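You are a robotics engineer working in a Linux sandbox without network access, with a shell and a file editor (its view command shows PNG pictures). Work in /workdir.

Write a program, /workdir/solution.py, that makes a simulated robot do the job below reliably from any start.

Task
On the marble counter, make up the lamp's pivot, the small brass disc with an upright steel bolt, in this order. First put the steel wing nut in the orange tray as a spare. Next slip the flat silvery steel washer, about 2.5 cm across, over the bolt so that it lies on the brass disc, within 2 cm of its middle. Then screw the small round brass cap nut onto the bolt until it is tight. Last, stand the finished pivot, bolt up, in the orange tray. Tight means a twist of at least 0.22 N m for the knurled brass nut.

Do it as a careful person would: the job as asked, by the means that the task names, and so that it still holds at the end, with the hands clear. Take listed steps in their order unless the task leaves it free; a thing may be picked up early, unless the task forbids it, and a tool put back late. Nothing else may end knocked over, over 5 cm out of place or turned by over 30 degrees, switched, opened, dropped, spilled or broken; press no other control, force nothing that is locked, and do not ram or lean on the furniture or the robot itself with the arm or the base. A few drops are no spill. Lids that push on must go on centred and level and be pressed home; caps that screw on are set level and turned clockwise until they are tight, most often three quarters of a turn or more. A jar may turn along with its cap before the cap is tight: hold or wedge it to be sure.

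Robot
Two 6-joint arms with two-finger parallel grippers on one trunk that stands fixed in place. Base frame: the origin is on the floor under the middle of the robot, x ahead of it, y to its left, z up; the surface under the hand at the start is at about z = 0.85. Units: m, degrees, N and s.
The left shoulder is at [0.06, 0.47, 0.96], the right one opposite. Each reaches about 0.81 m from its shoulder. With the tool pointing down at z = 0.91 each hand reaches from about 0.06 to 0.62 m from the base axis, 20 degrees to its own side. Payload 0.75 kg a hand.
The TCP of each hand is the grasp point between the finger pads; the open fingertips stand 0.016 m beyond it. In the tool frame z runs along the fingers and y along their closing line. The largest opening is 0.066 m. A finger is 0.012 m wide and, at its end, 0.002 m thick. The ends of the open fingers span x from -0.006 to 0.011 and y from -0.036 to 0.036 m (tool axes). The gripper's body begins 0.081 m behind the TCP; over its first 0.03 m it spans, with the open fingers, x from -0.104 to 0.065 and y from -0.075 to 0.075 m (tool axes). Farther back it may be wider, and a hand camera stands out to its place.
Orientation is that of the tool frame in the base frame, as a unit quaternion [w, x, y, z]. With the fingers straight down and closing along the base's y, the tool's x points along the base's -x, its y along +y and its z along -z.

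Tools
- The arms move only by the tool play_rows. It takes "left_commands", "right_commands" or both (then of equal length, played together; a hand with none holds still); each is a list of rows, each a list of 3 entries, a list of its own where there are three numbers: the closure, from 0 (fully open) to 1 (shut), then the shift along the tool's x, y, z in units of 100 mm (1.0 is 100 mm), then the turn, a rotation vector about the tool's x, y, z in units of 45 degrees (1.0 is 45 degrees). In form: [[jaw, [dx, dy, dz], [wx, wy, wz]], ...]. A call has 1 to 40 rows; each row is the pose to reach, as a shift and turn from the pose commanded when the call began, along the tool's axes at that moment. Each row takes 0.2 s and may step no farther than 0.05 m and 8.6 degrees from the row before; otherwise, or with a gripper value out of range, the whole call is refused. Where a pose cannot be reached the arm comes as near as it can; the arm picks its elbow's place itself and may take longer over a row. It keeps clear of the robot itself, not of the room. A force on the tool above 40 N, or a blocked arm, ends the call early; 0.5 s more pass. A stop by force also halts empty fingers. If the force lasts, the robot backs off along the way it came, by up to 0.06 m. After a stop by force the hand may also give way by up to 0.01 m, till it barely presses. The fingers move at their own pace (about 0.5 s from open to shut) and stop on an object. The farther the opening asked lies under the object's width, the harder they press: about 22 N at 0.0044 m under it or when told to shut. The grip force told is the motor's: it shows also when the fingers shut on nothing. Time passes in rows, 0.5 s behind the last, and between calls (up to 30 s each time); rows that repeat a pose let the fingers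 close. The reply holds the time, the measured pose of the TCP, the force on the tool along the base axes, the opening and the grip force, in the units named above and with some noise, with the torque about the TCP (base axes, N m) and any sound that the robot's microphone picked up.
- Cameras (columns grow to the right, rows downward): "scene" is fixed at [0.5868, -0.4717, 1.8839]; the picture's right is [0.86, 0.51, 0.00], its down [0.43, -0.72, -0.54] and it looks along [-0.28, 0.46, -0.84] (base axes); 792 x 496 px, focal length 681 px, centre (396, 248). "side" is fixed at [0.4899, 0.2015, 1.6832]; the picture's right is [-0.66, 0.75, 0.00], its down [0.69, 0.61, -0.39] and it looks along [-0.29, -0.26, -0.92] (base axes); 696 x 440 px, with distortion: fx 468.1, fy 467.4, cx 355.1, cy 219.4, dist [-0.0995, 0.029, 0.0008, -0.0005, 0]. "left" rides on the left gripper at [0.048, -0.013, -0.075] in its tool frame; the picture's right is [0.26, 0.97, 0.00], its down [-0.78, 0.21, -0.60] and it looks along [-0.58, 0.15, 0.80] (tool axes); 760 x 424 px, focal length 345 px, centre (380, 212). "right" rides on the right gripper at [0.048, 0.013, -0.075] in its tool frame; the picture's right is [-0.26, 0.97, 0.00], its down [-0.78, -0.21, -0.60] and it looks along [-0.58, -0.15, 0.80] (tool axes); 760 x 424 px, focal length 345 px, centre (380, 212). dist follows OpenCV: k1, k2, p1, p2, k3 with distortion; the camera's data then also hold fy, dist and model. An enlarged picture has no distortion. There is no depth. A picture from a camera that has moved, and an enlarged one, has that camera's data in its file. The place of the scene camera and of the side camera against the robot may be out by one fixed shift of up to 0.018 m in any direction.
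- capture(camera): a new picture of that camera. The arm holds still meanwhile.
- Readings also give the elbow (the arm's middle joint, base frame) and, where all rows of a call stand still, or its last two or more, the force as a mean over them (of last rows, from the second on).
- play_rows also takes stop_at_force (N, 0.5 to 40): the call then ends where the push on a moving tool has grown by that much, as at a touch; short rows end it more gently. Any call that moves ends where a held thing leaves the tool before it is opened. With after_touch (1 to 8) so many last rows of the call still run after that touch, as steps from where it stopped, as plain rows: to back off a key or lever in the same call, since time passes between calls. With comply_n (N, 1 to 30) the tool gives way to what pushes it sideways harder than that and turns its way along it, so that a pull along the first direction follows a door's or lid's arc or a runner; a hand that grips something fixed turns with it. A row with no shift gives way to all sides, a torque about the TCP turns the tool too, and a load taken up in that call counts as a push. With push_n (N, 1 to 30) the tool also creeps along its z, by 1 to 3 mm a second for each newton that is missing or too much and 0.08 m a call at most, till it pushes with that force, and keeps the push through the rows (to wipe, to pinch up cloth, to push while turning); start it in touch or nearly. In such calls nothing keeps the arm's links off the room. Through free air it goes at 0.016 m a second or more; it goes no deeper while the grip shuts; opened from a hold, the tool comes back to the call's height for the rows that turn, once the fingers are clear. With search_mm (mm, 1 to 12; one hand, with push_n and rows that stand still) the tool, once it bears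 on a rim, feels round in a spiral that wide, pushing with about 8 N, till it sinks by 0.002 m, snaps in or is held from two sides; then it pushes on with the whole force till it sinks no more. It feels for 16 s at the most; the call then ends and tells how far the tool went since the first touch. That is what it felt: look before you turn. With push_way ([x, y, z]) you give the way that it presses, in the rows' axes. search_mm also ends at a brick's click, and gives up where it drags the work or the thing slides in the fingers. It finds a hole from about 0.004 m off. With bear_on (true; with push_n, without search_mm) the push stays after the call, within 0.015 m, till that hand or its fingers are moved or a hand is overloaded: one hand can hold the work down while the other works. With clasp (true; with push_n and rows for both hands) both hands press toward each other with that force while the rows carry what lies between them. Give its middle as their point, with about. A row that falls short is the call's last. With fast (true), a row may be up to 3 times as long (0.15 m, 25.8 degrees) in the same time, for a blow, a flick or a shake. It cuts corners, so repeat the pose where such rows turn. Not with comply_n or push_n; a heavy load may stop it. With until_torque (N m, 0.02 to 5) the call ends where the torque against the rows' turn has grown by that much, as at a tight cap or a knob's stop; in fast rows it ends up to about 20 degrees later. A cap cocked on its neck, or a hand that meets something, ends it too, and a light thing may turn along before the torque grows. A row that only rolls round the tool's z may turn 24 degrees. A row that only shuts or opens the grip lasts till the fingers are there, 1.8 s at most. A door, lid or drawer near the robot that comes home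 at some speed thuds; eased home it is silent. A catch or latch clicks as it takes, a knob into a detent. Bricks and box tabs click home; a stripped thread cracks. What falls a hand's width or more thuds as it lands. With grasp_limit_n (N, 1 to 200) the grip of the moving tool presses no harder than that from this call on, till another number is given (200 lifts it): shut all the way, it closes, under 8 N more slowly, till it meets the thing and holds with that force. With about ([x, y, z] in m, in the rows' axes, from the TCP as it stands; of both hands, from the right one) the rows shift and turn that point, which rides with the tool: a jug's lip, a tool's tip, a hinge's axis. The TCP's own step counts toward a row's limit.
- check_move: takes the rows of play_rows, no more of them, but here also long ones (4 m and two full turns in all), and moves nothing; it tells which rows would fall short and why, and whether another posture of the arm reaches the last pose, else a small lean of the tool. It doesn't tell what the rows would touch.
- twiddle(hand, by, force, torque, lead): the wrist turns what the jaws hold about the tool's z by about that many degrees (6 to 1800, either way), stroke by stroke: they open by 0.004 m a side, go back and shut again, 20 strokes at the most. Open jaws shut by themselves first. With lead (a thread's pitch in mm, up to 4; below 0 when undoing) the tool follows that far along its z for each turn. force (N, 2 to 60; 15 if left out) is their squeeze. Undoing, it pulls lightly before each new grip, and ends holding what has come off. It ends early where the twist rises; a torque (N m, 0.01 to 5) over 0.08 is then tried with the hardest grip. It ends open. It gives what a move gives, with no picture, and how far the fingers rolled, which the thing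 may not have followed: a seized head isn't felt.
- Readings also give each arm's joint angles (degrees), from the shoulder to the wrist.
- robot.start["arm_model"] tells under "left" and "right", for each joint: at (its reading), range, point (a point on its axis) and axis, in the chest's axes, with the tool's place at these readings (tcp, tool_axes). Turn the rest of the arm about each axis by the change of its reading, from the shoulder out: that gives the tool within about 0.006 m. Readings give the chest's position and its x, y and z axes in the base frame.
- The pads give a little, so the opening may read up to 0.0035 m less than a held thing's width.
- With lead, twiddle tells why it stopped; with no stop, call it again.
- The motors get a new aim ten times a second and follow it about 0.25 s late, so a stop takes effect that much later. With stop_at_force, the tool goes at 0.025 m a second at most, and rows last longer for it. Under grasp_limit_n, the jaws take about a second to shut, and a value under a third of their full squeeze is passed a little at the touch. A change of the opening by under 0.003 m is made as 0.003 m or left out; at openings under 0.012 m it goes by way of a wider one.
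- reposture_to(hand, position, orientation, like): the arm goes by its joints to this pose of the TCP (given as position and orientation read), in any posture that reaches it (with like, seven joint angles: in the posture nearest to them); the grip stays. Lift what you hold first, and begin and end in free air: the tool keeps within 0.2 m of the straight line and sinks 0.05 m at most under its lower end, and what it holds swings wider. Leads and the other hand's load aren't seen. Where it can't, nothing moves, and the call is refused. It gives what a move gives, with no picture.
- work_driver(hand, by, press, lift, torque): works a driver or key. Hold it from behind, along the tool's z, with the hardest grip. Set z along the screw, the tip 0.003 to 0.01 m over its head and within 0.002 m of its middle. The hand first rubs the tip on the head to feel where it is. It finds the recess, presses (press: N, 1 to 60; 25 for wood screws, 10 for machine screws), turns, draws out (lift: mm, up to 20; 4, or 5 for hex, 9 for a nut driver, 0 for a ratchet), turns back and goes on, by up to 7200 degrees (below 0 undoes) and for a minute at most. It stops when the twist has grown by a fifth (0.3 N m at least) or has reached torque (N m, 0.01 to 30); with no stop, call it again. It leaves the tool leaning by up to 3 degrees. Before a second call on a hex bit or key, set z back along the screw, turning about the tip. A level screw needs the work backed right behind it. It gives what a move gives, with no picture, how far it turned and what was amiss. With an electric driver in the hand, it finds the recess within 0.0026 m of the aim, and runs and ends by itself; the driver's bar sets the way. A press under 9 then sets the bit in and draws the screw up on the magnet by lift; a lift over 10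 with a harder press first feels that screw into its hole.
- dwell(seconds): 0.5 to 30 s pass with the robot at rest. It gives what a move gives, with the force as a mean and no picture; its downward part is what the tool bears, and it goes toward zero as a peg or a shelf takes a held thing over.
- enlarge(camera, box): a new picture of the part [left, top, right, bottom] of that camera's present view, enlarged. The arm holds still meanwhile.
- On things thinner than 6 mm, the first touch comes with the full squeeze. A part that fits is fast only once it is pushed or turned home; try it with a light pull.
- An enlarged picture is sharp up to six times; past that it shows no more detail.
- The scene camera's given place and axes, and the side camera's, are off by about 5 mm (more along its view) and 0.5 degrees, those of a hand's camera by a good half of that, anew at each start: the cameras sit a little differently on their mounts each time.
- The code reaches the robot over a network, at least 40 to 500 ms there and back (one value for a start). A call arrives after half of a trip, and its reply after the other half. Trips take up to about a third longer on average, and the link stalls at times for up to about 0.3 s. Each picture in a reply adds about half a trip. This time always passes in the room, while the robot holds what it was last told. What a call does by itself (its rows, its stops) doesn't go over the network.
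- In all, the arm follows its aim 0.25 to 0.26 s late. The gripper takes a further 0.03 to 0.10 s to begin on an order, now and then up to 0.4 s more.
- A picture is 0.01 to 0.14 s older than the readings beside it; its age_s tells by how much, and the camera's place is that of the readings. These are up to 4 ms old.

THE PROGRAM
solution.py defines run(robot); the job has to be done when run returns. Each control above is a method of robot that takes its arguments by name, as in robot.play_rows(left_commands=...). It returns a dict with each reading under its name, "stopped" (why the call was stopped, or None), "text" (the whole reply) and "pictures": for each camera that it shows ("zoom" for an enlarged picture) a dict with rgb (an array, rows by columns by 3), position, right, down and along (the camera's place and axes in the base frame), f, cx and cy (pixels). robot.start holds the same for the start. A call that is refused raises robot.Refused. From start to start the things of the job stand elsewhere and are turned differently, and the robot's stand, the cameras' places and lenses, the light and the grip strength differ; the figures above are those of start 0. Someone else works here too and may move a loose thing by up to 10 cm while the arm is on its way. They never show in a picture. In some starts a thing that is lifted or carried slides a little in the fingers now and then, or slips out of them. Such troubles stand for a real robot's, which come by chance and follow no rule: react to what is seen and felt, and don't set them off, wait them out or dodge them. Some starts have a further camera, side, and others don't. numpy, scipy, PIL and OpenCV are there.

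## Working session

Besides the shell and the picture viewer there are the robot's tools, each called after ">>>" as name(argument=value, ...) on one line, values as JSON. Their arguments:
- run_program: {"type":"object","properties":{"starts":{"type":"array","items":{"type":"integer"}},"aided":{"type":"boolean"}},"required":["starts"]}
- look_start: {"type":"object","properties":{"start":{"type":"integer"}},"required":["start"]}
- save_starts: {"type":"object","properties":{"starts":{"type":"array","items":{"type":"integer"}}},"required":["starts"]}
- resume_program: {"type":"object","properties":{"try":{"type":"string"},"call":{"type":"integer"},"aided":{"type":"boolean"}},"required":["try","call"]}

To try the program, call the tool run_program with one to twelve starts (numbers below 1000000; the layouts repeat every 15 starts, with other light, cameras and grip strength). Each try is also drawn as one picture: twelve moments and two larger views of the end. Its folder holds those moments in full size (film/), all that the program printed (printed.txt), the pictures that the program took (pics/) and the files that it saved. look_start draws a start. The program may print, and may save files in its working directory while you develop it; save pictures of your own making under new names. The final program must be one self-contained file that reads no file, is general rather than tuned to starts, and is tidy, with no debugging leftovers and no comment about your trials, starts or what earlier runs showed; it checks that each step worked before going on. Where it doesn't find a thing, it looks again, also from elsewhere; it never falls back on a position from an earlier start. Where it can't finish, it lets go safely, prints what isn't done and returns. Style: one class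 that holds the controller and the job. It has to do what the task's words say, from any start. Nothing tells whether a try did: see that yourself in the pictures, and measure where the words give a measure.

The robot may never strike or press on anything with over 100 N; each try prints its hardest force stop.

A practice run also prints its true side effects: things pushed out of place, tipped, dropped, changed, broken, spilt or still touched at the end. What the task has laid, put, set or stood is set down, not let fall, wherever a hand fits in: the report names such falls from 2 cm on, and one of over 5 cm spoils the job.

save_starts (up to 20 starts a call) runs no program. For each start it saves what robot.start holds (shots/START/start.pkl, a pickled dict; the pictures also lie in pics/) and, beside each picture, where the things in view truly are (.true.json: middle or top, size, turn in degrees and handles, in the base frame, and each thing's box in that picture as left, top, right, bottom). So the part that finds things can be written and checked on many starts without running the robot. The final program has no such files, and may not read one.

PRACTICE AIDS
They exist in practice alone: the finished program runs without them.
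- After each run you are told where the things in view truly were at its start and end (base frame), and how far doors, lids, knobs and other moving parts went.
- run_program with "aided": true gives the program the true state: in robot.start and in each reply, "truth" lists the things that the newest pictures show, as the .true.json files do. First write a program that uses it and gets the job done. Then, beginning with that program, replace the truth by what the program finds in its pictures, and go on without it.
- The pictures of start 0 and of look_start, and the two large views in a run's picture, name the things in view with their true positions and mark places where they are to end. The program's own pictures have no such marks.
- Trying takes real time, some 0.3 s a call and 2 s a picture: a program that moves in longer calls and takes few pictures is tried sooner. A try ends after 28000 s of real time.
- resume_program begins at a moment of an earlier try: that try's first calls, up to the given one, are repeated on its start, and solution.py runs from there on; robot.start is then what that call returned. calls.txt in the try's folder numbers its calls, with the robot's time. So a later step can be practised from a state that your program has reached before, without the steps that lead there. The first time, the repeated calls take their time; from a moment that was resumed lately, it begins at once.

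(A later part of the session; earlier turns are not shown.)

>>> run_program(starts=[1005,1006,1007,1008,1009,1010,1011,1012,1013,1015,1018,1019])

```text
start 1005: the program ran to its end; ended at 931 s after 634 calls; force stops 0; side effects: none; picture: runs/028_start1005/film.png
truly, at the start (base frame, m): wing nut middle [0.332, 0.106, 0.86], turned 119.0 degrees; orange sponge dish middle [0.351, -0.04, 0.861], turned 51.0 degrees; washer middle [0.429, 0.06, 0.851], turned 166.0 degrees; brass pivot disc middle [0.451, 0.174, 0.88], turned 19.0 degrees; orange sponge dish top [0.351, -0.04, 0.853], turned 51.0 degrees; knurled brass nut middle [0.38, 0.2, 0.859], turned -90.0 degrees; lamp arm middle [0.533, 0.338, 0.882], turned -172.0 degrees; lamp arm middle [0.523, 0.418, 0.882], turned -166.0 degrees; plywood offcut middle [0.353, -0.302, 0.856], turned -90.0 degrees; two-pin lamp plug middle [0.649, 0.257, 0.857], turned -90.0 degrees; crumpled clear wrapper middle [0.65, 0.083, 0.854]; brass hub cover middle [0.702, 0.362, 0.913], turned -172.0 degrees; long brown board middle [0.731, 0.25, 0.877], turned -75.0 degrees; white carrier bag middle [0.485, 0.599, 0.877]
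truly, at the end (base frame, m): wing nut middle [0.373, -0.015, 0.863], turned 142.0 degrees; orange sponge dish middle [0.351, -0.04, 0.861], turned 51.0 degrees; washer middle [0.342, -0.05, 0.86], turned 134.0 degrees; brass pivot disc middle [0.341, -0.05, 0.884], turned -14.0 degrees; orange sponge dish top [0.351, -0.04, 0.853], turned 51.0 degrees; plywood offcut middle [0.353, -0.302, 0.856], turned -90.0 degrees; lamp arm middle [0.523, 0.418, 0.882], turned -166.0 degrees; lamp arm middle [0.533, 0.338, 0.882], turned -172.0 degrees; knurled brass nut middle [0.341, -0.05, 0.912], turned 53.0 degrees; white carrier bag middle [0.485, 0.599, 0.877]; heat gun middle [0.472, 0.7, 0.881], turned -98.0 degrees; two-pin lamp plug middle [0.649, 0.257, 0.857], turned -90.0 degrees
Done: find the things.
Done: put the wing nut in the tray.
Done: slip the washer over the bolt.
Twist on the cap nut: 0.43 N m.
Done: screw the cap nut tight.
Done: stand the pivot in the tray.
Done: see that both stand in the tray.

start 1006: the program ran to its end; ended at 943 s after 757 calls; force stops 0; side effects: none; picture: runs/028_start1006/film.png
truly, at the start (base frame, m): wing nut middle [0.37, 0.029, 0.86], turned 112.0 degrees; orange sponge dish middle [0.338, -0.083, 0.861], turned -166.0 degrees; washer middle [0.283, 0.155, 0.851], turned 48.0 degrees; brass pivot disc middle [0.392, 0.106, 0.88], turned -68.0 degrees; orange sponge dish top [0.338, -0.083, 0.853], turned -166.0 degrees; knurled brass nut middle [0.33, 0.2, 0.859], turned -90.0 degrees; lamp arm middle [0.483, 0.338, 0.882], turned -172.0 degrees; plywood offcut middle [0.303, -0.302, 0.856], turned -90.0 degrees; lamp arm middle [0.473, 0.418, 0.882], turned -166.0 degrees; two-pin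 lamp plug middle [0.599, 0.256, 0.857], turned -90.0 degrees; crumpled clear wrapper middle [0.6, 0.083, 0.854]; brass hub cover middle [0.652, 0.362, 0.913], turned -172.0 degrees; long brown board middle [0.681, 0.25, 0.877], turned -75.0 degrees
truly, at the end (base frame, m): wing nut middle [0.309, -0.088, 0.863], turned 60.0 degrees; orange sponge dish middle [0.338, -0.082, 0.861], turned -166.0 degrees; washer middle [0.357, -0.077, 0.86], turned 16.0 degrees; brass pivot disc middle [0.356, -0.078, 0.884], turned -100.0 degrees; orange sponge dish top [0.338, -0.082, 0.853], turned -166.0 degrees; plywood offcut middle [0.303, -0.302, 0.856], turned -90.0 degrees; lamp arm middle [0.473, 0.418, 0.882], turned -166.0 degrees; lamp arm middle [0.483, 0.338, 0.882], turned -172.0 degrees; white carrier bag middle [0.435, 0.599, 0.877]; knurled brass nut middle [0.356, -0.078, 0.913], turned 48.0 degrees; two-pin lamp plug middle [0.599, 0.256, 0.857], turned -90.0 degrees; brass hub cover middle [0.652, 0.362, 0.913], turned -172.0 degrees; heat gun middle [0.422, 0.7, 0.881], turned -98.0 degrees; heat gun cord middle [0.279, 0.433, 0.585]
truly, parts that move: left cupboard door turns from 0 (shut) to 100 (open) degrees: 2.2 at the start, 2.2 to 2.2 on the way, 2.2 at the end
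Done: find the things.
Done: put the wing nut in the tray.
Done: slip the washer over the bolt.
Twist on the cap nut: 0.32 N m.
Done: screw the cap nut tight.
Done: stand the pivot in the tray.
Done: see that both stand in the tray.

start 1007: the program ran to its end; ended at 1050 s after 676 calls; force stops 0; side effects: none; picture: runs/028_start1007/film.png
truly, at the start (base frame, m): wing nut middle [0.328, -0.04, 0.86], turned -89.0 degrees; orange sponge dish middle [0.464, -0.086, 0.861], turned -105.0 degrees; washer middle [0.432, 0.075, 0.851], turned -77.0 degrees; brass pivot disc middle [0.478, 0.142, 0.88], turned -9.0 degrees; orange sponge dish top [0.464, -0.086, 0.853], turned -105.0 degrees; knurled brass nut middle [0.38, 0.15, 0.859], turned -90.0 degrees; lamp arm middle [0.533, 0.288, 0.882], turned -172.0 degrees; lamp arm middle [0.523, 0.368, 0.882], turned -166.0 degrees; plywood offcut middle [0.353, -0.352, 0.856], turned -90.0 degrees; two-pin lamp plug middle [0.649, 0.207, 0.857], turned -90.0 degrees
truly, at the end (base frame, m): wing nut middle [0.456, -0.118, 0.863], turned 165.0 degrees; orange sponge dish middle [0.465, -0.085, 0.861], turned -105.0 degrees; washer middle [0.469, -0.065, 0.86], turned -173.0 degrees; brass pivot disc middle [0.469, -0.066, 0.884], turned -109.0 degrees; orange sponge dish top [0.465, -0.085, 0.853], turned -105.0 degrees; plywood offcut middle [0.353, -0.352, 0.856], turned -90.0 degrees; lamp arm middle [0.523, 0.368, 0.882], turned -166.0 degrees; white carrier bag middle [0.485, 0.549, 0.877]; lamp arm middle [0.533, 0.288, 0.882], turned -172.0 degrees; knurled brass nut middle [0.469, -0.066, 0.912], turned 14.0 degrees; heat gun middle [0.472, 0.65, 0.881], turned -98.0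 degrees; heat gun cord middle [0.329, 0.383, 0.585]
Done: find the things.
Done: put the wing nut in the tray.
Done: slip the washer over the bolt.
Trouble: the pivot is not where it was expected.
Twist on the cap nut: 0.40 N m.
Done: screw the cap nut tight.
Done: stand the pivot in the tray.
Done: see that both stand in the tray.

start 1008: the program ran to its end; ended at 845 s after 685 calls; force stops 0; side effects: none; picture: runs/028_start1008/film.png
truly, at the start (base frame, m): wing nut middle [0.447, 0.071, 0.86], turned -148.0 degrees; orange sponge dish middle [0.332, -0.063, 0.861], turned 88.0 degrees; washer middle [0.367, 0.043, 0.851], turned -88.0 degrees; brass pivot disc middle [0.408, 0.17, 0.88], turned -119.0 degrees; orange sponge dish top [0.332, -0.063, 0.853], turned 88.0 degrees; knurled brass nut middle [0.33, 0.2, 0.859], turned -90.0 degrees; plywood offcut middle [0.303, -0.302, 0.856], turned -90.0 degrees; lamp arm middle [0.483, 0.338, 0.882], turned -172.0 degrees; lamp arm middle [0.473, 0.418, 0.882], turned -166.0 degrees; two-pin lamp plug middle [0.599, 0.256, 0.857], turned -90.0 degrees; crumpled clear wrapper middle [0.6, 0.083, 0.854]; brass hub cover middle [0.652, 0.362, 0.913], turned -172.0 degrees; wood block middle [0.666, 0.013, 0.861], turned -90.0 degrees; long brown board middle [0.681, 0.25, 0.877], turned -75.0 degrees
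truly, at the end (base frame, m): wing nut middle [0.333, -0.034, 0.863], turned 135.0 degrees; orange sponge dish middle [0.331, -0.065, 0.861], turned 88.0 degrees; washer middle [0.329, -0.079, 0.86], turned -167.0 degrees; brass pivot disc middle [0.329, -0.079, 0.884], turned 147.0 degrees; orange sponge dish top [0.331, -0.065, 0.853], turned 88.0 degrees; plywood offcut middle [0.303, -0.302, 0.856], turned -90.0 degrees; lamp arm middle [0.473, 0.418, 0.882], turned -166.0 degrees; lamp arm middle [0.483, 0.338, 0.882], turned -172.0 degrees; white carrier bag middle [0.435, 0.599, 0.877]; knurled brass nut middle [0.329, -0.079, 0.912], turned -15.0 degrees; two-pin lamp plug middle [0.599, 0.256, 0.857], turned -90.0 degrees; brass hub cover middle [0.652, 0.362, 0.913], turned -172.0 degrees; heat gun middle [0.422, 0.7, 0.881], turned -98.0 degrees; heat gun cord middle [0.279, 0.433, 0.585]
truly, parts that move: left cupboard door turns from 0 (shut) to 100 (open) degrees: 2.2 at the start, 2.2 to 2.2 on the way, 2.2 at the end
Done: find the things.
Done: put the wing nut in the tray.
Done: slip the washer over the bolt.
Twist on the cap nut: 0.41 N m.
Done: screw the cap nut tight.
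Done: stand the pivot in the tray.
Done: see that both stand in the tray.

start 1009: the program ran to its end; ended at 858 s after 601 calls; force stops 0; side effects: none; picture: runs/028_start1009/film.png
truly, at the start (base frame, m): wing nut middle [0.291, 0.191, 0.86], turned -35.0 degrees; orange sponge dish middle [0.4, 0.016, 0.861], turned 178.0 degrees; washer middle [0.27, 0.118, 0.851], turned -120.0 degrees; brass pivot disc middle [0.39, 0.142, 0.88], turned 141.0 degrees; orange sponge dish top [0.4, 0.016, 0.853], turned 178.0 degrees; knurled brass nut middle [0.33, 0.25, 0.859], turned -90.0 degrees; lamp arm middle [0.483, 0.388, 0.882], turned -172.0 degrees; plywood offcut middle [0.303, -0.252, 0.856], turned -90.0 degrees; lamp arm middle [0.473, 0.468, 0.882], turned -166.0 degrees; two-pin lamp plug middle [0.599, 0.306, 0.857], turned -90.0 degrees; brass hub cover middle [0.652, 0.412, 0.913], turned -172.0 degrees; crumpled clear wrapper middle [0.6, 0.133, 0.854]; long brown board middle [0.681, 0.3, 0.877], turned -75.0 degrees; white carrier bag middle [0.435, 0.649, 0.877]; wood block middle [0.666, 0.063, 0.861], turned -90.0 degrees; pale wood strip middle [0.74, 0.235, 0.884], turned -77.0 degrees
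truly, at the end (base frame, m): wing nut middle [0.364, 0.015, 0.863], turned -94.0 degrees; orange sponge dish middle [0.395, 0.016, 0.861], turned 178.0 degrees; washer middle [0.412, 0.016, 0.86], turned -120.0 degrees; brass pivot disc middle [0.411, 0.015, 0.884], turned 118.0 degrees; orange sponge dish top [0.395, 0.016, 0.853], turned 178.0 degrees; plywood offcut middle [0.303, -0.252, 0.856], turned -90.0 degrees; lamp arm middle [0.483, 0.388, 0.882], turned -172.0 degrees; lamp arm middle [0.473, 0.468, 0.882], turned -166.0 degrees; two-pin lamp plug middle [0.599, 0.306, 0.857], turned -90.0 degrees; knurled brass nut middle [0.411, 0.015, 0.913], turned 59.0 degrees
Done: find the things.
Done: put the wing nut in the tray.
Done: slip the washer over the bolt.
Twist on the cap nut: 0.38 N m.
Done: screw the cap nut tight.
Done: stand the pivot in the tray.
Done: see that both stand in the tray.

start 1010: the program ran to its end; ended at 848 s after 672 calls; force stops 0; side effects: none; picture: runs/028_start1010/film.png
truly, at the start (base frame, m): wing nut middle [0.287, 0.005, 0.86], turned -102.0 degrees; orange sponge dish middle [0.417, -0.096, 0.861], turned -82.0 degrees; washer middle [0.444, 0.1, 0.851], turned 129.0 degrees; brass pivot disc middle [0.416, 0.187, 0.88], turned -178.0 degrees; orange sponge dish top [0.417, -0.096, 0.853], turned -82.0 degrees; knurled brass nut middle [0.33, 0.2, 0.859], turned -90.0 degrees; plywood offcut middle [0.303, -0.302, 0.856], turned -90.0 degrees; lamp arm middle [0.483, 0.338, 0.882], turned -172.0 degrees; lamp arm middle [0.473, 0.418, 0.882], turned -166.0 degrees; two-pin lamp plug middle [0.599, 0.257, 0.857], turned -90.0 degrees; crumpled clear wrapper middle [0.6,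 0.083, 0.854]; wood block middle [0.666, 0.013, 0.861], turned -90.0 degrees; brass hub cover middle [0.652, 0.362, 0.913], turned -172.0 degrees
truly, at the end (base frame, m): wing nut middle [0.42, -0.126, 0.863], turned -172.0 degrees; orange sponge dish middle [0.416, -0.092, 0.861], turned -82.0 degrees; washer middle [0.414, -0.076, 0.86], turned 71.0 degrees; brass pivot disc middle [0.413, -0.076, 0.884], turned 123.0 degrees; orange sponge dish top [0.416, -0.092, 0.853], turned -82.0 degrees; plywood offcut middle [0.303, -0.302, 0.856], turned -90.0 degrees; lamp arm middle [0.473, 0.418, 0.882], turned -166.0 degrees; lamp arm middle [0.483, 0.338, 0.882], turned -172.0 degrees; white carrier bag middle [0.435, 0.599, 0.877]; knurled brass nut middle [0.413, -0.076, 0.912], turned 25.0 degrees; two-pin lamp plug middle [0.599, 0.257, 0.857], turned -90.0 degrees; brass hub cover middle [0.652, 0.362, 0.913], turned -172.0 degrees; heat gun middle [0.422, 0.7, 0.881], turned -98.0 degrees; heat gun cord middle [0.279, 0.433, 0.585]
truly, parts that move: mixer tap spout turns from 0 (shut) to 60 (open) degrees: 0 at the start, 0 to 0 on the way, 0 at the end
Done: find the things.
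Done: put the wing nut in the tray.
Done: slip the washer over the bolt.
Twist on the cap nut: 0.37 N m.
Done: screw the cap nut tight.
Done: stand the pivot in the tray.
Done: see that both stand in the tray.

start 1011: the program ran to its end; ended at 860 s after 630 calls; force stops 0; side effects: none; picture: runs/028_start1011/film.png
truly, at the start (base frame, m): wing nut middle [0.3, 0.063, 0.86], turned -13.0 degrees; orange sponge dish middle [0.413, -0.071, 0.861], turned 72.0 degrees; washer middle [0.284, 0.168, 0.851], turned 144.0 degrees; brass pivot disc middle [0.369, 0.126, 0.88], turned -94.0 degrees; orange sponge dish top [0.413, -0.071, 0.853], turned 72.0 degrees; knurled brass nut middle [0.33, 0.2, 0.859], turned -90.0 degrees; lamp arm middle [0.483, 0.338, 0.882], turned -172.0 degrees; lamp arm middle [0.473, 0.418, 0.882], turned -166.0 degrees; two-pin lamp plug middle [0.599, 0.257, 0.857], turned -90.0 degrees; plywood offcut middle [0.303, -0.302, 0.856], turned -90.0 degrees; brass hub cover middle [0.652, 0.362, 0.913], turned -172.0 degrees; crumpled clear wrapper middle [0.6, 0.083, 0.854]; long brown board middle [0.681, 0.25, 0.877], turned -75.0 degrees; white carrier bag middle [0.435, 0.599, 0.877]; wood block middle [0.666, 0.013, 0.861], turned -90.0 degrees; pale wood strip middle [0.74, 0.185, 0.884], turned -77.0 degrees
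truly, at the end (base frame, m): wing nut middle [0.424, -0.041, 0.863], turned -63.0 degrees; orange sponge dish middle [0.414, -0.072, 0.861], turned 72.0 degrees; washer middle [0.408, -0.087, 0.86], turned 115.0 degrees; brass pivot disc middle [0.407, -0.088, 0.884], turned -135.0 degrees; orange sponge dish top [0.414, -0.072, 0.853], turned 72.0 degrees; plywood offcut middle [0.303, -0.302, 0.856], turned -90.0 degrees; lamp arm middle [0.473, 0.418, 0.882], turned -166.0 degrees; lamp arm middle [0.483, 0.338, 0.882], turned -172.0 degrees; white carrier bag middle [0.435, 0.599, 0.877]; knurled brass nut middle [0.407, -0.088, 0.912], turned 31.0 degrees; two-pin lamp plug middle [0.599, 0.257, 0.857], turned -90.0 degrees; brass hub cover middle [0.652, 0.362, 0.913], turned -172.0 degrees; heat gun middle [0.422, 0.7, 0.881], turned -98.0 degrees; heat gun cord middle [0.279, 0.433, 0.585]
Done: find the things.
Done: put the wing nut in the tray.
Done: slip the washer over the bolt.
Twist on the cap nut: 0.40 N m.
Done: screw the cap nut tight.
Done: stand the pivot in the tray.
Done: see that both stand in the tray.

start 1012: the program ran to its end; ended at 950 s after 640 calls; force stops 0; side effects: none; picture: runs/028_start1012/film.png
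truly, at the start (base frame, m): wing nut middle [0.286, -0.004, 0.86], turned -164.0 degrees; orange sponge dish middle [0.394, 0.049, 0.861], turned -168.0 degrees; washer middle [0.287, 0.198, 0.851], turned 174.0 degrees; brass pivot disc middle [0.357, 0.166, 0.88], turned -177.0 degrees; orange sponge dish top [0.394, 0.049, 0.853], turned -168.0 degrees; lamp arm middle [0.483, 0.388, 0.882], turned -172.0 degrees; knurled brass nut middle [0.33, 0.25, 0.859], turned -90.0 degrees; lamp arm middle [0.473, 0.468, 0.882], turned -166.0 degrees; plywood offcut middle [0.303, -0.252, 0.856], turned -90.0 degrees; two-pin lamp plug middle [0.599, 0.307, 0.857], turned -90.0 degrees; brass hub cover middle [0.652, 0.412, 0.913], turned -172.0 degrees; mixer tap spout middle [0.729, -0.38, 1.12], turned to 0.0 degrees (shut 0.0, open 60.0); sanding block middle [0.35, -0.791, 0.856], turned -90.0 degrees; white carrier bag middle [0.435, 0.649, 0.877]; long brown board middle [0.681, 0.3, 0.877], turned -75.0 degrees; crumpled clear wrapper middle [0.6, 0.133, 0.854]
truly, at the end (base frame, m): wing nut middle [0.363, 0.039, 0.863], turned 102.0 degrees; orange sponge dish middle [0.394, 0.049, 0.861], turned -168.0 degrees; washer middle [0.411, 0.05, 0.86], turned -8.0 degrees; brass pivot disc middle [0.411, 0.05, 0.884], turned -6.0 degrees; orange sponge dish top [0.394, 0.049, 0.853], turned -168.0 degrees; plywood offcut middle [0.303, -0.252, 0.856], turned -90.0 degrees; lamp arm middle [0.483, 0.388, 0.882], turned -172.0 degrees; lamp arm middle [0.473, 0.468, 0.882], turned -166.0 degrees; white carrier bag middle [0.435, 0.649, 0.877]; knurled brass nut middle [0.411, 0.05, 0.912], turned 29.0 degrees; two-pin lamp plug middle [0.599, 0.307, 0.857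], turned -90.0 degrees; brass hub cover middle [0.652, 0.412, 0.913], turned -172.0 degrees
truly, parts that move: mixer tap spout turns from 0 (shut) to 60 (open) degrees: 0 at the start, 0 to 0 on the way, 0 at the end; left cupboard door turns from 0 (shut) to 100 (open) degrees: 2.2 at the start, 2.2 to 2.2 on the way, 2.2 at the end
Done: find the things.
Done: put the wing nut in the tray.
Done: slip the washer over the bolt.
Twist on the cap nut: 0.42 N m.
Done: screw the cap nut tight.
Done: stand the pivot in the tray.
Done: see that both stand in the tray.

start 1013: the program ran to its end; ended at 1057 s after 756 calls; force stops 1, the hardest at 40 N; side effects: none; picture: runs/028_start1013/film.png
truly, at the start (base frame, m): wing nut middle [0.28, -0.047, 0.86], turned -72.0 degrees; orange sponge dish middle [0.38, -0.07, 0.861], turned 0.0 degrees; washer middle [0.345, 0.008, 0.851], turned -21.0 degrees; brass pivot disc middle [0.372, 0.136, 0.88], turned 90.0 degrees; orange sponge dish top [0.38, -0.07, 0.853], turned 0.0 degrees; knurled brass nut middle [0.33, 0.2, 0.859], turned -90.0 degrees; lamp arm middle [0.483, 0.338, 0.882], turned -172.0 degrees; lamp arm middle [0.473, 0.418, 0.882], turned -166.0 degrees; plywood offcut middle [0.303, -0.302, 0.856], turned -90.0 degrees; two-pin lamp plug middle [0.599, 0.257, 0.857], turned -90.0 degrees; crumpled clear wrapper middle [0.6, 0.083, 0.854]; brass hub cover middle [0.652, 0.362, 0.913], turned -172.0 degrees; long brown board middle [0.681, 0.25, 0.877], turned -75.0 degrees; white carrier bag middle [0.435, 0.599, 0.877]; pale wood strip middle [0.74, 0.185, 0.884], turned -77.0 degrees; wood block middle [0.666, 0.013, 0.861], turned -90.0 degrees
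truly, at the end (base frame, m): wing nut middle [0.347, -0.067, 0.863], turned -89.0 degrees; orange sponge dish middle [0.38, -0.069, 0.861], turned 0.0 degrees; washer middle [0.395, -0.066, 0.86], turned -17.0 degrees; brass pivot disc middle [0.395, -0.067, 0.884], turned 64.0 degrees; orange sponge dish top [0.38, -0.069, 0.853], turned 0.0 degrees; plywood offcut middle [0.303, -0.302, 0.856], turned -90.0 degrees; lamp arm middle [0.473, 0.418, 0.882], turned -166.0 degrees; lamp arm middle [0.483, 0.338, 0.882], turned -172.0 degrees; white carrier bag middle [0.435, 0.599, 0.877]; knurled brass nut middle [0.395, -0.067, 0.913], turned 52.0 degrees; brass hub cover middle [0.652, 0.362, 0.913], turned -172.0 degrees; heat gun cord middle [0.279, 0.433, 0.585]
truly, parts that move: left cupboard door turns from 0 (shut) to 100 (open) degrees: 2.2 at the start, 2.2 to 2.2 on the way, 2.2 at the end
Done: find the things.
Done: put the wing nut in the tray.
Done: slip the washer over the bolt.
Twist on the cap nut: 0.35 N m.
Done: screw the cap nut tight.
Trouble: the left hand was stopped.
Done: stand the pivot in the tray.
Done: see that both stand in the tray.

start 1015: the program ran to its end; ended at 945 s after 706 calls; force stops 0; side effects: none; picture: runs/028_start1015/film.png
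truly, at the start (base frame, m): wing nut middle [0.469, 0.02, 0.86], turned -163.0 degrees; orange sponge dish middle [0.362, -0.136, 0.861], turned 95.0 degrees; washer middle [0.327, 0.099, 0.851], turned -135.0 degrees; brass pivot disc middle [0.454, 0.099, 0.88], turned -40.0 degrees; orange sponge dish top [0.362, -0.136, 0.853], turned 95.0 degrees; knurled brass nut middle [0.38, 0.15, 0.859], turned -90.0 degrees; plywood offcut middle [0.353, -0.352, 0.856], turned -90.0 degrees; lamp arm middle [0.533, 0.288, 0.882], turned -172.0 degrees; lamp arm middle [0.523, 0.368, 0.882], turned -166.0 degrees; crumpled clear wrapper middle [0.65, 0.033, 0.854]
truly, at the end (base frame, m): wing nut middle [0.365, -0.168, 0.863], turned 49.0 degrees; orange sponge dish middle [0.362, -0.136, 0.861], turned 95.0 degrees; washer middle [0.362, -0.121, 0.86], turned -155.0 degrees; brass pivot disc middle [0.361, -0.121, 0.884], turned -80.0 degrees; orange sponge dish top [0.362, -0.136, 0.853], turned 95.0 degrees; plywood offcut middle [0.353, -0.352, 0.856], turned -90.0 degrees; knurled brass nut middle [0.361, -0.121, 0.913], turned 44.0 degrees; lamp arm middle [0.523, 0.368, 0.882], turned -166.0 degrees; white carrier bag middle [0.485, 0.549, 0.877]; lamp arm middle [0.533, 0.288, 0.882], turned -172.0 degrees; heat gun middle [0.472, 0.65, 0.881], turned -98.0 degrees
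truly, parts that move: left cupboard door turns from 0 (shut) to 100 (open) degrees: 2.2 at the start, 2.2 to 2.2 on the way, 2.2 at the end
Done: find the things.
Done: put the wing nut in the tray.
Done: slip the washer over the bolt.
Twist on the cap nut: 0.31 N m.
Done: screw the cap nut tight.
Done: stand the pivot in the tray.
Done: see that both stand in the tray.

start 1018: the program ran to its end; ended at 906 s after 683 calls; force stops 0; side effects: none; picture: runs/028_start1018/film.png
truly, at the start (base frame, m): wing nut middle [0.27, 0.162, 0.86], turned 109.0 degrees; orange sponge dish middle [0.38, -0.039, 0.861], turned -94.0 degrees; washer middle [0.265, 0.094, 0.851], turned 12.0 degrees; brass pivot disc middle [0.344, 0.123, 0.88], turned -32.0 degrees; orange sponge dish top [0.38, -0.039, 0.853], turned -94.0 degrees; knurled brass nut middle [0.33, 0.25, 0.859], turned -90.0 degrees; plywood offcut middle [0.303, -0.252, 0.856], turned -90.0 degrees; lamp arm middle [0.483, 0.388, 0.882], turned -172.0 degrees; lamp arm middle [0.473, 0.468, 0.882], turned -166.0 degrees; crumpled clear wrapper middle [0.6, 0.133, 0.854]; two-pin lamp plug middle [0.599, 0.307, 0.857], turned -90.0 degrees; wood block middle [0.666, 0.063, 0.861], turned -90.0 degrees; brass hub cover middle [0.652, 0.412, 0.913], turned -172.0 degrees
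truly, at the end (base frame, m): wing nut middle [0.383, -0.006, 0.863], turned 132.0 degrees; orange sponge dish middle [0.38, -0.039, 0.861], turned -94.0 degrees; washer middle [0.382, -0.054, 0.86], turned 45.0 degrees; brass pivot disc middle [0.381, -0.054, 0.884], turned -17.0 degrees; orange sponge dish top [0.38, -0.039, 0.853], turned -94.0 degrees; plywood offcut middle [0.303, -0.252, 0.856], turned -90.0 degrees; lamp arm middle [0.483, 0.388, 0.882], turned -172.0 degrees; lamp arm middle [0.473, 0.468, 0.882], turned -166.0 degrees; white carrier bag middle [0.435, 0.649, 0.877]; knurled brass nut middle [0.381, -0.054, 0.912], turned 89.0 degrees; two-pin lamp plug middle [0.599, 0.307, 0.857], turned -90.0 degrees; brass hub cover middle [0.652, 0.412, 0.913], turned -172.0 degrees
Done: find the things.
Done: put the wing nut in the tray.
Done: slip the washer over the bolt.
Twist on the cap nut: 0.43 N m.
Done: screw the cap nut tight.
Done: stand the pivot in the tray.
Done: see that both stand in the tray.

start 1019: the program ran to its end; ended at 1117 s after 701 calls; force stops 0; side effects: none; picture: runs/028_start1019/film.png
truly, at the start (base frame, m): wing nut middle [0.279, 0.029, 0.86], turned 155.0 degrees; orange sponge dish middle [0.378, -0.043, 0.861], turned 96.0 degrees; washer middle [0.384, 0.055, 0.851], turned -172.0 degrees; brass pivot disc middle [0.435, 0.116, 0.88], turned 62.0 degrees; orange sponge dish top [0.378, -0.043, 0.853], turned 96.0 degrees; lamp arm middle [0.483, 0.338, 0.882], turned -172.0 degrees; knurled brass nut middle [0.33, 0.2, 0.859], turned -90.0 degrees; lamp arm middle [0.473, 0.418, 0.882], turned -166.0 degrees; two-pin lamp plug middle [0.599, 0.256, 0.857], turned -90.0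 degrees; plywood offcut middle [0.303, -0.302, 0.856], turned -90.0 degrees; brass hub cover middle [0.652, 0.362, 0.913], turned -172.0 degrees; long brown board middle [0.681, 0.25, 0.877], turned -75.0 degrees; crumpled clear wrapper middle [0.6, 0.083, 0.854]; white carrier bag middle [0.435, 0.599, 0.877]; black lamp lead middle [0.749, 0.295, 0.888]; pale wood strip middle [0.74, 0.185, 0.884], turned -77.0 degrees
truly, at the end (base frame, m): wing nut middle [0.374, -0.011, 0.863], turned 141.0 degrees; orange sponge dish middle [0.378, -0.043, 0.861], turned 96.0 degrees; washer middle [0.381, -0.058, 0.86], turned -129.0 degrees; brass pivot disc middle [0.38, -0.059, 0.884], turned 82.0 degrees; orange sponge dish top [0.378, -0.043, 0.853], turned 96.0 degrees; plywood offcut middle [0.303, -0.302, 0.856], turned -90.0 degrees; lamp arm middle [0.473, 0.418, 0.882], turned -166.0 degrees; lamp arm middle [0.483, 0.338, 0.882], turned -172.0 degrees; white carrier bag middle [0.435, 0.599, 0.877]; knurled brass nut middle [0.38, -0.059, 0.913], turned 101.0 degrees; two-pin lamp plug middle [0.599, 0.256, 0.857], turned -90.0 degrees; brass hub cover middle [0.652, 0.362, 0.913], turned -172.0 degrees; heat gun middle [0.422, 0.7, 0.881], turned -98.0 degrees; heat gun cord middle [0.279, 0.433, 0.585]
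Done: find the things.
Done: put the wing nut in the tray.
Done: slip the washer over the bolt.
Twist on the cap nut: 0.27 N m.
Done: screw the cap nut tight.
Trouble: the pivot is not where it was expected.
Done: stand the pivot in the tray.
Done: see that both stand in the tray.
```

```bash
cd /workdir && cmp solution.py final_v1.py && echo same; ls runs | tail -14; cat src/60_job.py
```

```text
same
027_start57
027_start59
028_start1005
028_start1006
028_start1007
028_start1008
028_start1009
028_start1010
028_start1011
028_start1012
028_start1013
028_start1015
028_start1018
028_start1019

    # ------------------------------------------------------------ the steps

    def offset(self, name, base):
        """Where a thing stands in another's frame."""
        return carry(np.linalg.inv(self.things[base]), self.things[name][:3, 3])

    def pivot_goal(self):
        """Where the pivot is to stand in the tray's frame: at the end that the wing nut leaves free."""
        return upright(-17 * MM * np.sign(self.offset("wing nut", "tray")[0]), 0, TRAY_FLOOR)

    def placed(self, name, base):
        """Whether a thing lies round the bolt, or on the tray's floor with room left for the pivot."""
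        offset = np.abs(self.offset(name, base)[:2])
        if name == "wing nut":
            points = carry(self.things[name], np.vstack(self.shape(name)))
            gap = np.linalg.norm((points - (self.things[base] @ self.pivot_goal())[:3, 3])[:, :2], axis=1).min()
            return all(offset < TRAY_INSIDE) and gap > RADIUS["pivot"] - MM
        return all(offset < (TRAY_INSIDE - 30 * MM if name == "pivot" else 4 * MM))

    def move(self, name, goals, base):
        """Take a thing to one of the goals, which are given in a base thing's frame, or see that it is there."""
        self.find(base)
        self.find(name)
        if self.placed(name, base):
            place = self.things[name][:3, 3]
            hand = "left" if place[1] > 0 else "right"
            self.make_way(hand)
            view = self.overlook(hand, tips_at(place - [0.03, 0, 0], pointing(0)))
            self.sight(view, base)
            self.sight(view, name)
        else:
            self.put(self.fetch(name, lambda _: [self.things[base] @ goal for goal in goals]), goals, base)
        if not self.placed(name, base):
            raise RuntimeError(f"the {name} has missed its place")

    def stow_wing_nut(self):
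        """Put the wing nut at one end of the tray, which leaves the other for the pivot."""
        self.move("wing nut", [upright(end * MM, 0, TRAY_FLOOR, yaw)
                               for end in (-34, 34) for yaw in range(45, 136, 15)], "tray")

    def ready_pivot(self):
        """Have the pivot stand where the left hand can work on it from straight above."""
        self.find("pivot")
        if not self.plan("cap nut", *self.screwing_place(self.things["pivot"]), to_screw=True):
            spots = [frame for frame in self.free_spots("pivot", MEETING)
                     if self.plan("cap nut", *self.screwing_place(frame), to_screw=True)][:3]
            if not spots:
                raise RuntimeError("there is no room to work on the pivot")
            self.put(self.fetch("pivot", lambda _: spots), spots)

    @staticmethod
    def screwing_place(pivot):
        """The cap nut's start and goals, over and on the bolt of a pivot that stands at that pose."""
        return pivot @ upright(z=BOLT_TOP + 0.03), [pivot @ upright(z=BOLT_TOP)]

    def lay_washer(self):
        """Carry the washer down the bolt to the disc; from then on it counts as a part of the pivot."""
        self.ready_pivot()
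        self.move("washer", [upright(z=DISC_TOP + 3 * MM)], "pivot")
        del self.things["washer"]

    def wrist_roll(self):
        return self.angles("left", self.where("left"))["roll"]

    def wind_back(self):
        """Roll the left wrist back to its stop; return by how much."""
        angle = -WRIST_STOP - self.wrist_roll()
        self.roll("left", angle)
        return angle

    def stroke(self, force):
        """Turn the gripped nut as far as the wrist goes, pressing the pivot down so that it stays."""
        self.press("left", force)
        self.roll("left", 2 * WRIST_STOP, PITCH, 8.0)
        self.press("left", -force)

    def pivot_follows(self):
        """Lift the nut a little; tell whether the pivot comes along."""
        seated, pivot = self.where("left"), self.things["pivot"]
        self.settle("left", shifted(seated, 10 * MM * UP), 2 * MM)
        view = self.close_up(self.look("left"), pivot[:3, 3], 0.11)
        lifted = self.where("left") @ np.linalg.inv(seated) @ pivot
        stays, follows = (refit("pivot", [view], frame, 12 * MM)[1] for frame in (pivot, lifted))
        return follows > max(stays, GOOD_FIT["pivot"] - 0.15)

    def start_nut(self):
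        """Set the cap nut on the bolt and turn it until it has taken the thread."""
        entry = upright(z=BOLT_TOP - 4 * MM)
        self.fetch("cap nut", lambda _: [self.things["pivot"] @ entry], to_screw=True)
        for _ in range(3):
            goal = self.hover("left", [entry], "pivot")
            self.look("left")
            self.land("left", goal @ upright(yaw=-self.wind_back()), "pivot")
            self.stroke(6)
            seated = self.where("left")
            if self.pivot_follows():
                self.lower("left", seated)
                self.held["left"] = None
                self.set_opening("left", GRIPS["cap nut"].opening * MM)
                del self.things["cap nut"]
                return
        raise RuntimeError("the cap nut does not take the thread")

    def nut_height(self, view):
        """How high the cap nut's foot stands on the bolt; if it is not there, look for it."""
        frame = self.things["pivot"] @ upright(z=(BOLT_TOP + THREAD_END) / 2)
        frame, quality, _ = fit([self.close_up(view, frame[:3, 3], 0.06)], SHAPES["cap nut"], frame, [0, 0, 8 * MM])
        if quality < GOOD_FIT["cap nut"] / 2:
            self.lose("cap nut", self.last_seen.get("cap nut", frame[:3, 3]))
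            self.find("cap nut")
            raise RuntimeError("the cap nut is not on the bolt")
        self.things.pop("cap nut", None)
        return frame[2, 3]

    def run_nut_down(self):
        """Turn the nut, stroke by stroke, until it has stayed at the end of the thread for two strokes."""
        self.opening["left"] = GRIPS["cap nut"].opening * MM
        if self.headroom("left", self.where("left")) < 0.02:
            self.make_way("left")
            self.travel("left", tips_at(self.things["pivot"][:3, 3], pointing(0)))
        force, heights = 9, [BOLT_TOP]
        for _ in range(18):
            self.roll("left", -self.wrist_roll())
            view = self.look("left")
            self.sight(view, "pivot", 6 * MM)
            heights.append(self.nut_height(view))
            if sum(height < THREAD_END + 1.8 * MM for height in heights) > 2:
                return
            if heights[-1] > max(heights[-2] - 0.5 * MM, THREAD_END + 1.8 * MM):
                force = min(force + 2, 15)
            self.things["pivot"] = upright(*self.things["pivot"][:3, 3], heading(-self.where("left")[:, 0]))
            grip = upright(z=heights[-1] - 2 * MM) @ np.linalg.inv(grip_on("cap nut"))
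            shift, spin = self.miss("left", self.things["pivot"] @ grip)
            if np.linalg.norm(shift[:2]) > 2 * MM or not -3.5 * MM < shift[2] < 6 * MM or np.linalg.norm(spin) > 2:
                self.reach_round("left", "pivot", np.linalg.inv(grip), (0.012,))
            self.wind_back()
            self.set_opening("left", 0.0)
            if self.width("left") < 20 * MM:
                raise RuntimeError("the fingers missed the cap nut")
            self.stroke(force)
            self.set_opening("left", GRIPS["cap nut"].opening * MM)
        raise RuntimeError("the cap nut does not run down")

    def offer(self, disc, shift, across):
        """Have the left hand bring the pivot to a shift from a pose, which is given in the right tool's frame."""
        self.settle("left", shifted(self.where("right") @ disc, shift) @ np.linalg.inv(self.hold), across, 1.5 * MM)
        self.feel_hold("left")

    def twist(self, axis):
        """Turn the nut until the twist between the hands is ample or has passed its peak; return its highest."""
        twists = [0.0]
        while sum(twist > TIGHT / 2 for twist in twists) < 9 and self.wrist_roll() < WRIST_STOP - 5:
            self.roll("left", 5.0, pace=3.0)
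            twists.append((np.array(self.state["left_wrist_torque"]) - self.state["right_wrist_torque"]) @ axis / 2)
            if max(twists) > np.clip(twists[-1] + 0.02, 1.3 * TIGHT, 1.7 * TIGHT):
                break
        return max(twists)

    def tighten(self):
        """Hold the disc by its rim in the right hand, and turn the nut with the left; return the twist reached."""
        self.fetch("pivot", lambda start: [start], to_screw=True)
        away = heading(MEETING - self.arms["right"][0])
        jaws = pointing(away, 47)
        axis, forward = -jaws[:, 0], jaws[:, 2]
        axes = pointing(away - 75, -43, away) @ self.hold[:3, :3]
        ready = pose(axes, MEETING + 0.03 * axis)
        self.travel("left", ready @ np.linalg.inv(self.hold))
        self.sight_hold(self.look("left"))
        self.settle("left", ready @ np.linalg.inv(self.hold), 1.5 * MM)
        self.opening["right"] = OPENING
        self.travel("right", tips_at(MEETING - 0.07 * forward, jaws))
        between = TIP + [2 * MM, 0, -0.03]
        disc = pose(jaws.T @ axes, between)
        try:
            for ahead in (-0.04, 0.0, 0.03):
                self.look("right")
                self.settle("right", tips_at(MEETING + ahead * forward, jaws), 2.5 * MM, 3 * MM)
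            self.relax("right")
            for above in (0.018, 0.009):
                self.sight_hold(self.look("left"))
                believed = self.where("left") @ self.hold
                seen, quality, _ = fit([self.look("right")], SHAPES["pivot"], believed, [5 * MM] * 3)
                if quality < GOOD_FIT["pivot"] - 0.1:
                    raise RuntimeError("the disc does not show between the fingers")
                disc[:3, 3] = between + (believed - seen)[:3, 3] @ jaws
                self.offer(disc, above * axis, 0.4 * MM)
            self.offer(disc, 0 * axis, MM)
            self.offer(disc, 0.012 * forward, MM)
            self.relax("left")
            self.set_opening("right", 0.0)
            if self.width("right") < 58 * MM:
                raise RuntimeError("the fingers missed the disc's rim")
            return self.twist(axis)
        finally:
            self.set_opening("right", OPENING)
            self.relax("right")
            for above in (0.0, 0.015, 0.03):
                if ((self.where("left") @ self.hold - self.where("right") @ disc)[:3, 3]) @ axis < above + 6 * MM:
                    self.offer(disc, above * axis, 2 * MM)
            self.settle("right", tips_at(MEETING - 0.07 * forward, jaws), 0.01, 0.01)
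            self.park("right")

    def screw_nut(self):
        """Start the cap nut if it still lies loose, run it down the thread and tighten it."""
        self.ready_pivot()
        if self.things.get("cap nut") is not None:
            self.start_nut()
        self.run_nut_down()
        twist = self.tighten()
        print(f"Twist on the cap nut: {twist:.2f} N m.")
        if twist < 1.1 * TIGHT:
            raise RuntimeError("the cap nut is not tight yet")

    def stow_pivot(self):
        """See that the wing nut is still in the tray, and stand the pivot beside it."""
        self.stow_wing_nut()
        self.move("pivot", [self.pivot_goal()], "tray")

    def withdraw(self):
        for hand in HANDS:
            self.park(hand)

    def attempt(self, step):
        """Do a step, beginning again with empty hands whatever goes wrong; tell whether it worked."""
        for _ in range(10):
            try:
                self.clear_hands()
                step()
                return True
            except Exception as trouble:
                print(f"Trouble: {trouble}.")
        return False

    def work(self):
        """Do the steps in their order, take the hands clear and tell what is not done."""
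        steps = [(self.survey, "find the things"),
                 (self.stow_wing_nut, "put the wing nut in the tray"),
                 (self.lay_washer, "slip the washer over the bolt"),
                 (self.screw_nut, "screw the cap nut tight"),
                 (self.stow_pivot, "stand the pivot in the tray"),
                 (self.stow_pivot, "see that both stand in the tray")]
        while steps and self.attempt(steps[0][0]):
            print(f"Done: {steps.pop(0)[1]}.")
        if not self.attempt(self.withdraw):
            steps.append((self.withdraw, "take the hands clear"))
        for _, task in steps:
            print(f"Not done: {task}.")


def run(robot):
    PivotJob(robot).work()
```

View /workdir/runs/028_start1019/film.png

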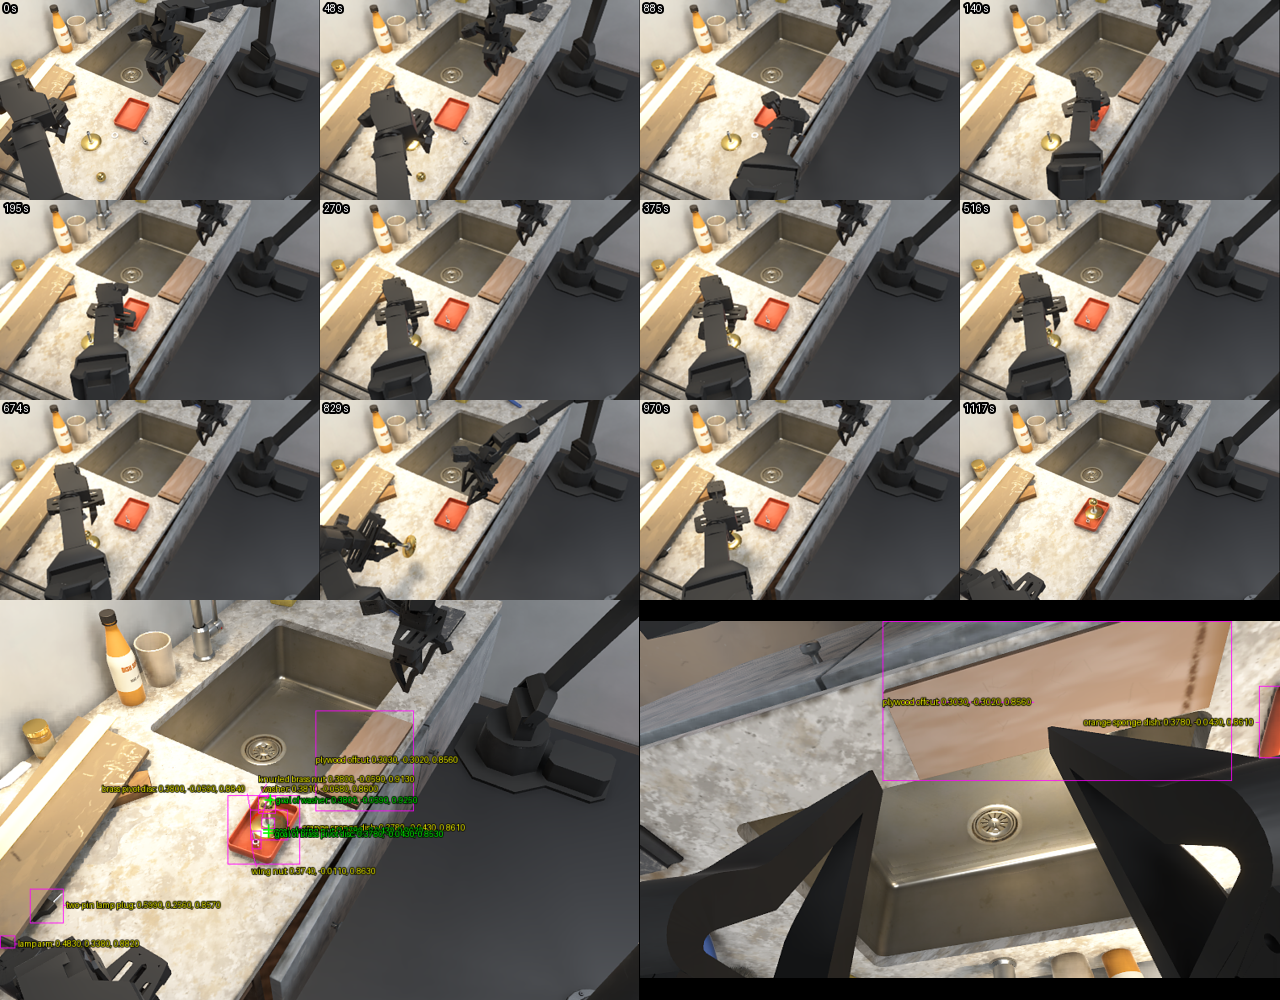

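```bash
cd /workdir && for s in 1007 1013 1019; do echo == $s; cat runs/028_start$s/printed.txt; ls runs/028_start$s; wc -l runs/028_start$s/calls.txt; ls runs/028_start$s/pics | wc -l; done; head -5 runs/028_start1013/calls.txt | cut -c1-250; grep -n -i "stop" runs/028_start1013/calls.txt | cut -c1-250 | head
```

```text
== 1007
Done: find the things.
Done: put the wing nut in the tray.
Done: slip the washer over the bolt.
Trouble: the pivot is not where it was expected.
Twist on the cap nut: 0.40 N m.
Done: screw the cap nut tight.
Done: stand the pivot in the tray.
Done: see that both stand in the tray.
calls.txt
film
film.png
pics
printed.txt
solution.py
676 runs/028_start1007/calls.txt
316
== 1013
Done: find the things.
Done: put the wing nut in the tray.
Done: slip the washer over the bolt.
Twist on the cap nut: 0.35 N m.
Done: screw the cap nut tight.
Trouble: the left hand was stopped.
Done: stand the pivot in the tray.
Done: see that both stand in the tray.
calls.txt
film
film.png
pics
printed.txt
solution.py
756 runs/028_start1013/calls.txt
296
== 1019
Done: find the things.
Done: put the wing nut in the tray.
Done: slip the washer over the bolt.
Twist on the cap nut: 0.27 N m.
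Done: screw the cap nut tight.
Trouble: the pivot is not where it was expected.
Done: stand the pivot in the tray.
Done: see that both stand in the tray.
calls.txt
film
film.png
pics
printed.txt
solution.py
701 runs/028_start1019/calls.txt
272
1 1.7 s play_rows
2 2.9 s dwell
3 3.1 s capture
4 3.5 s enlarge
5 3.9 s enlarge
```

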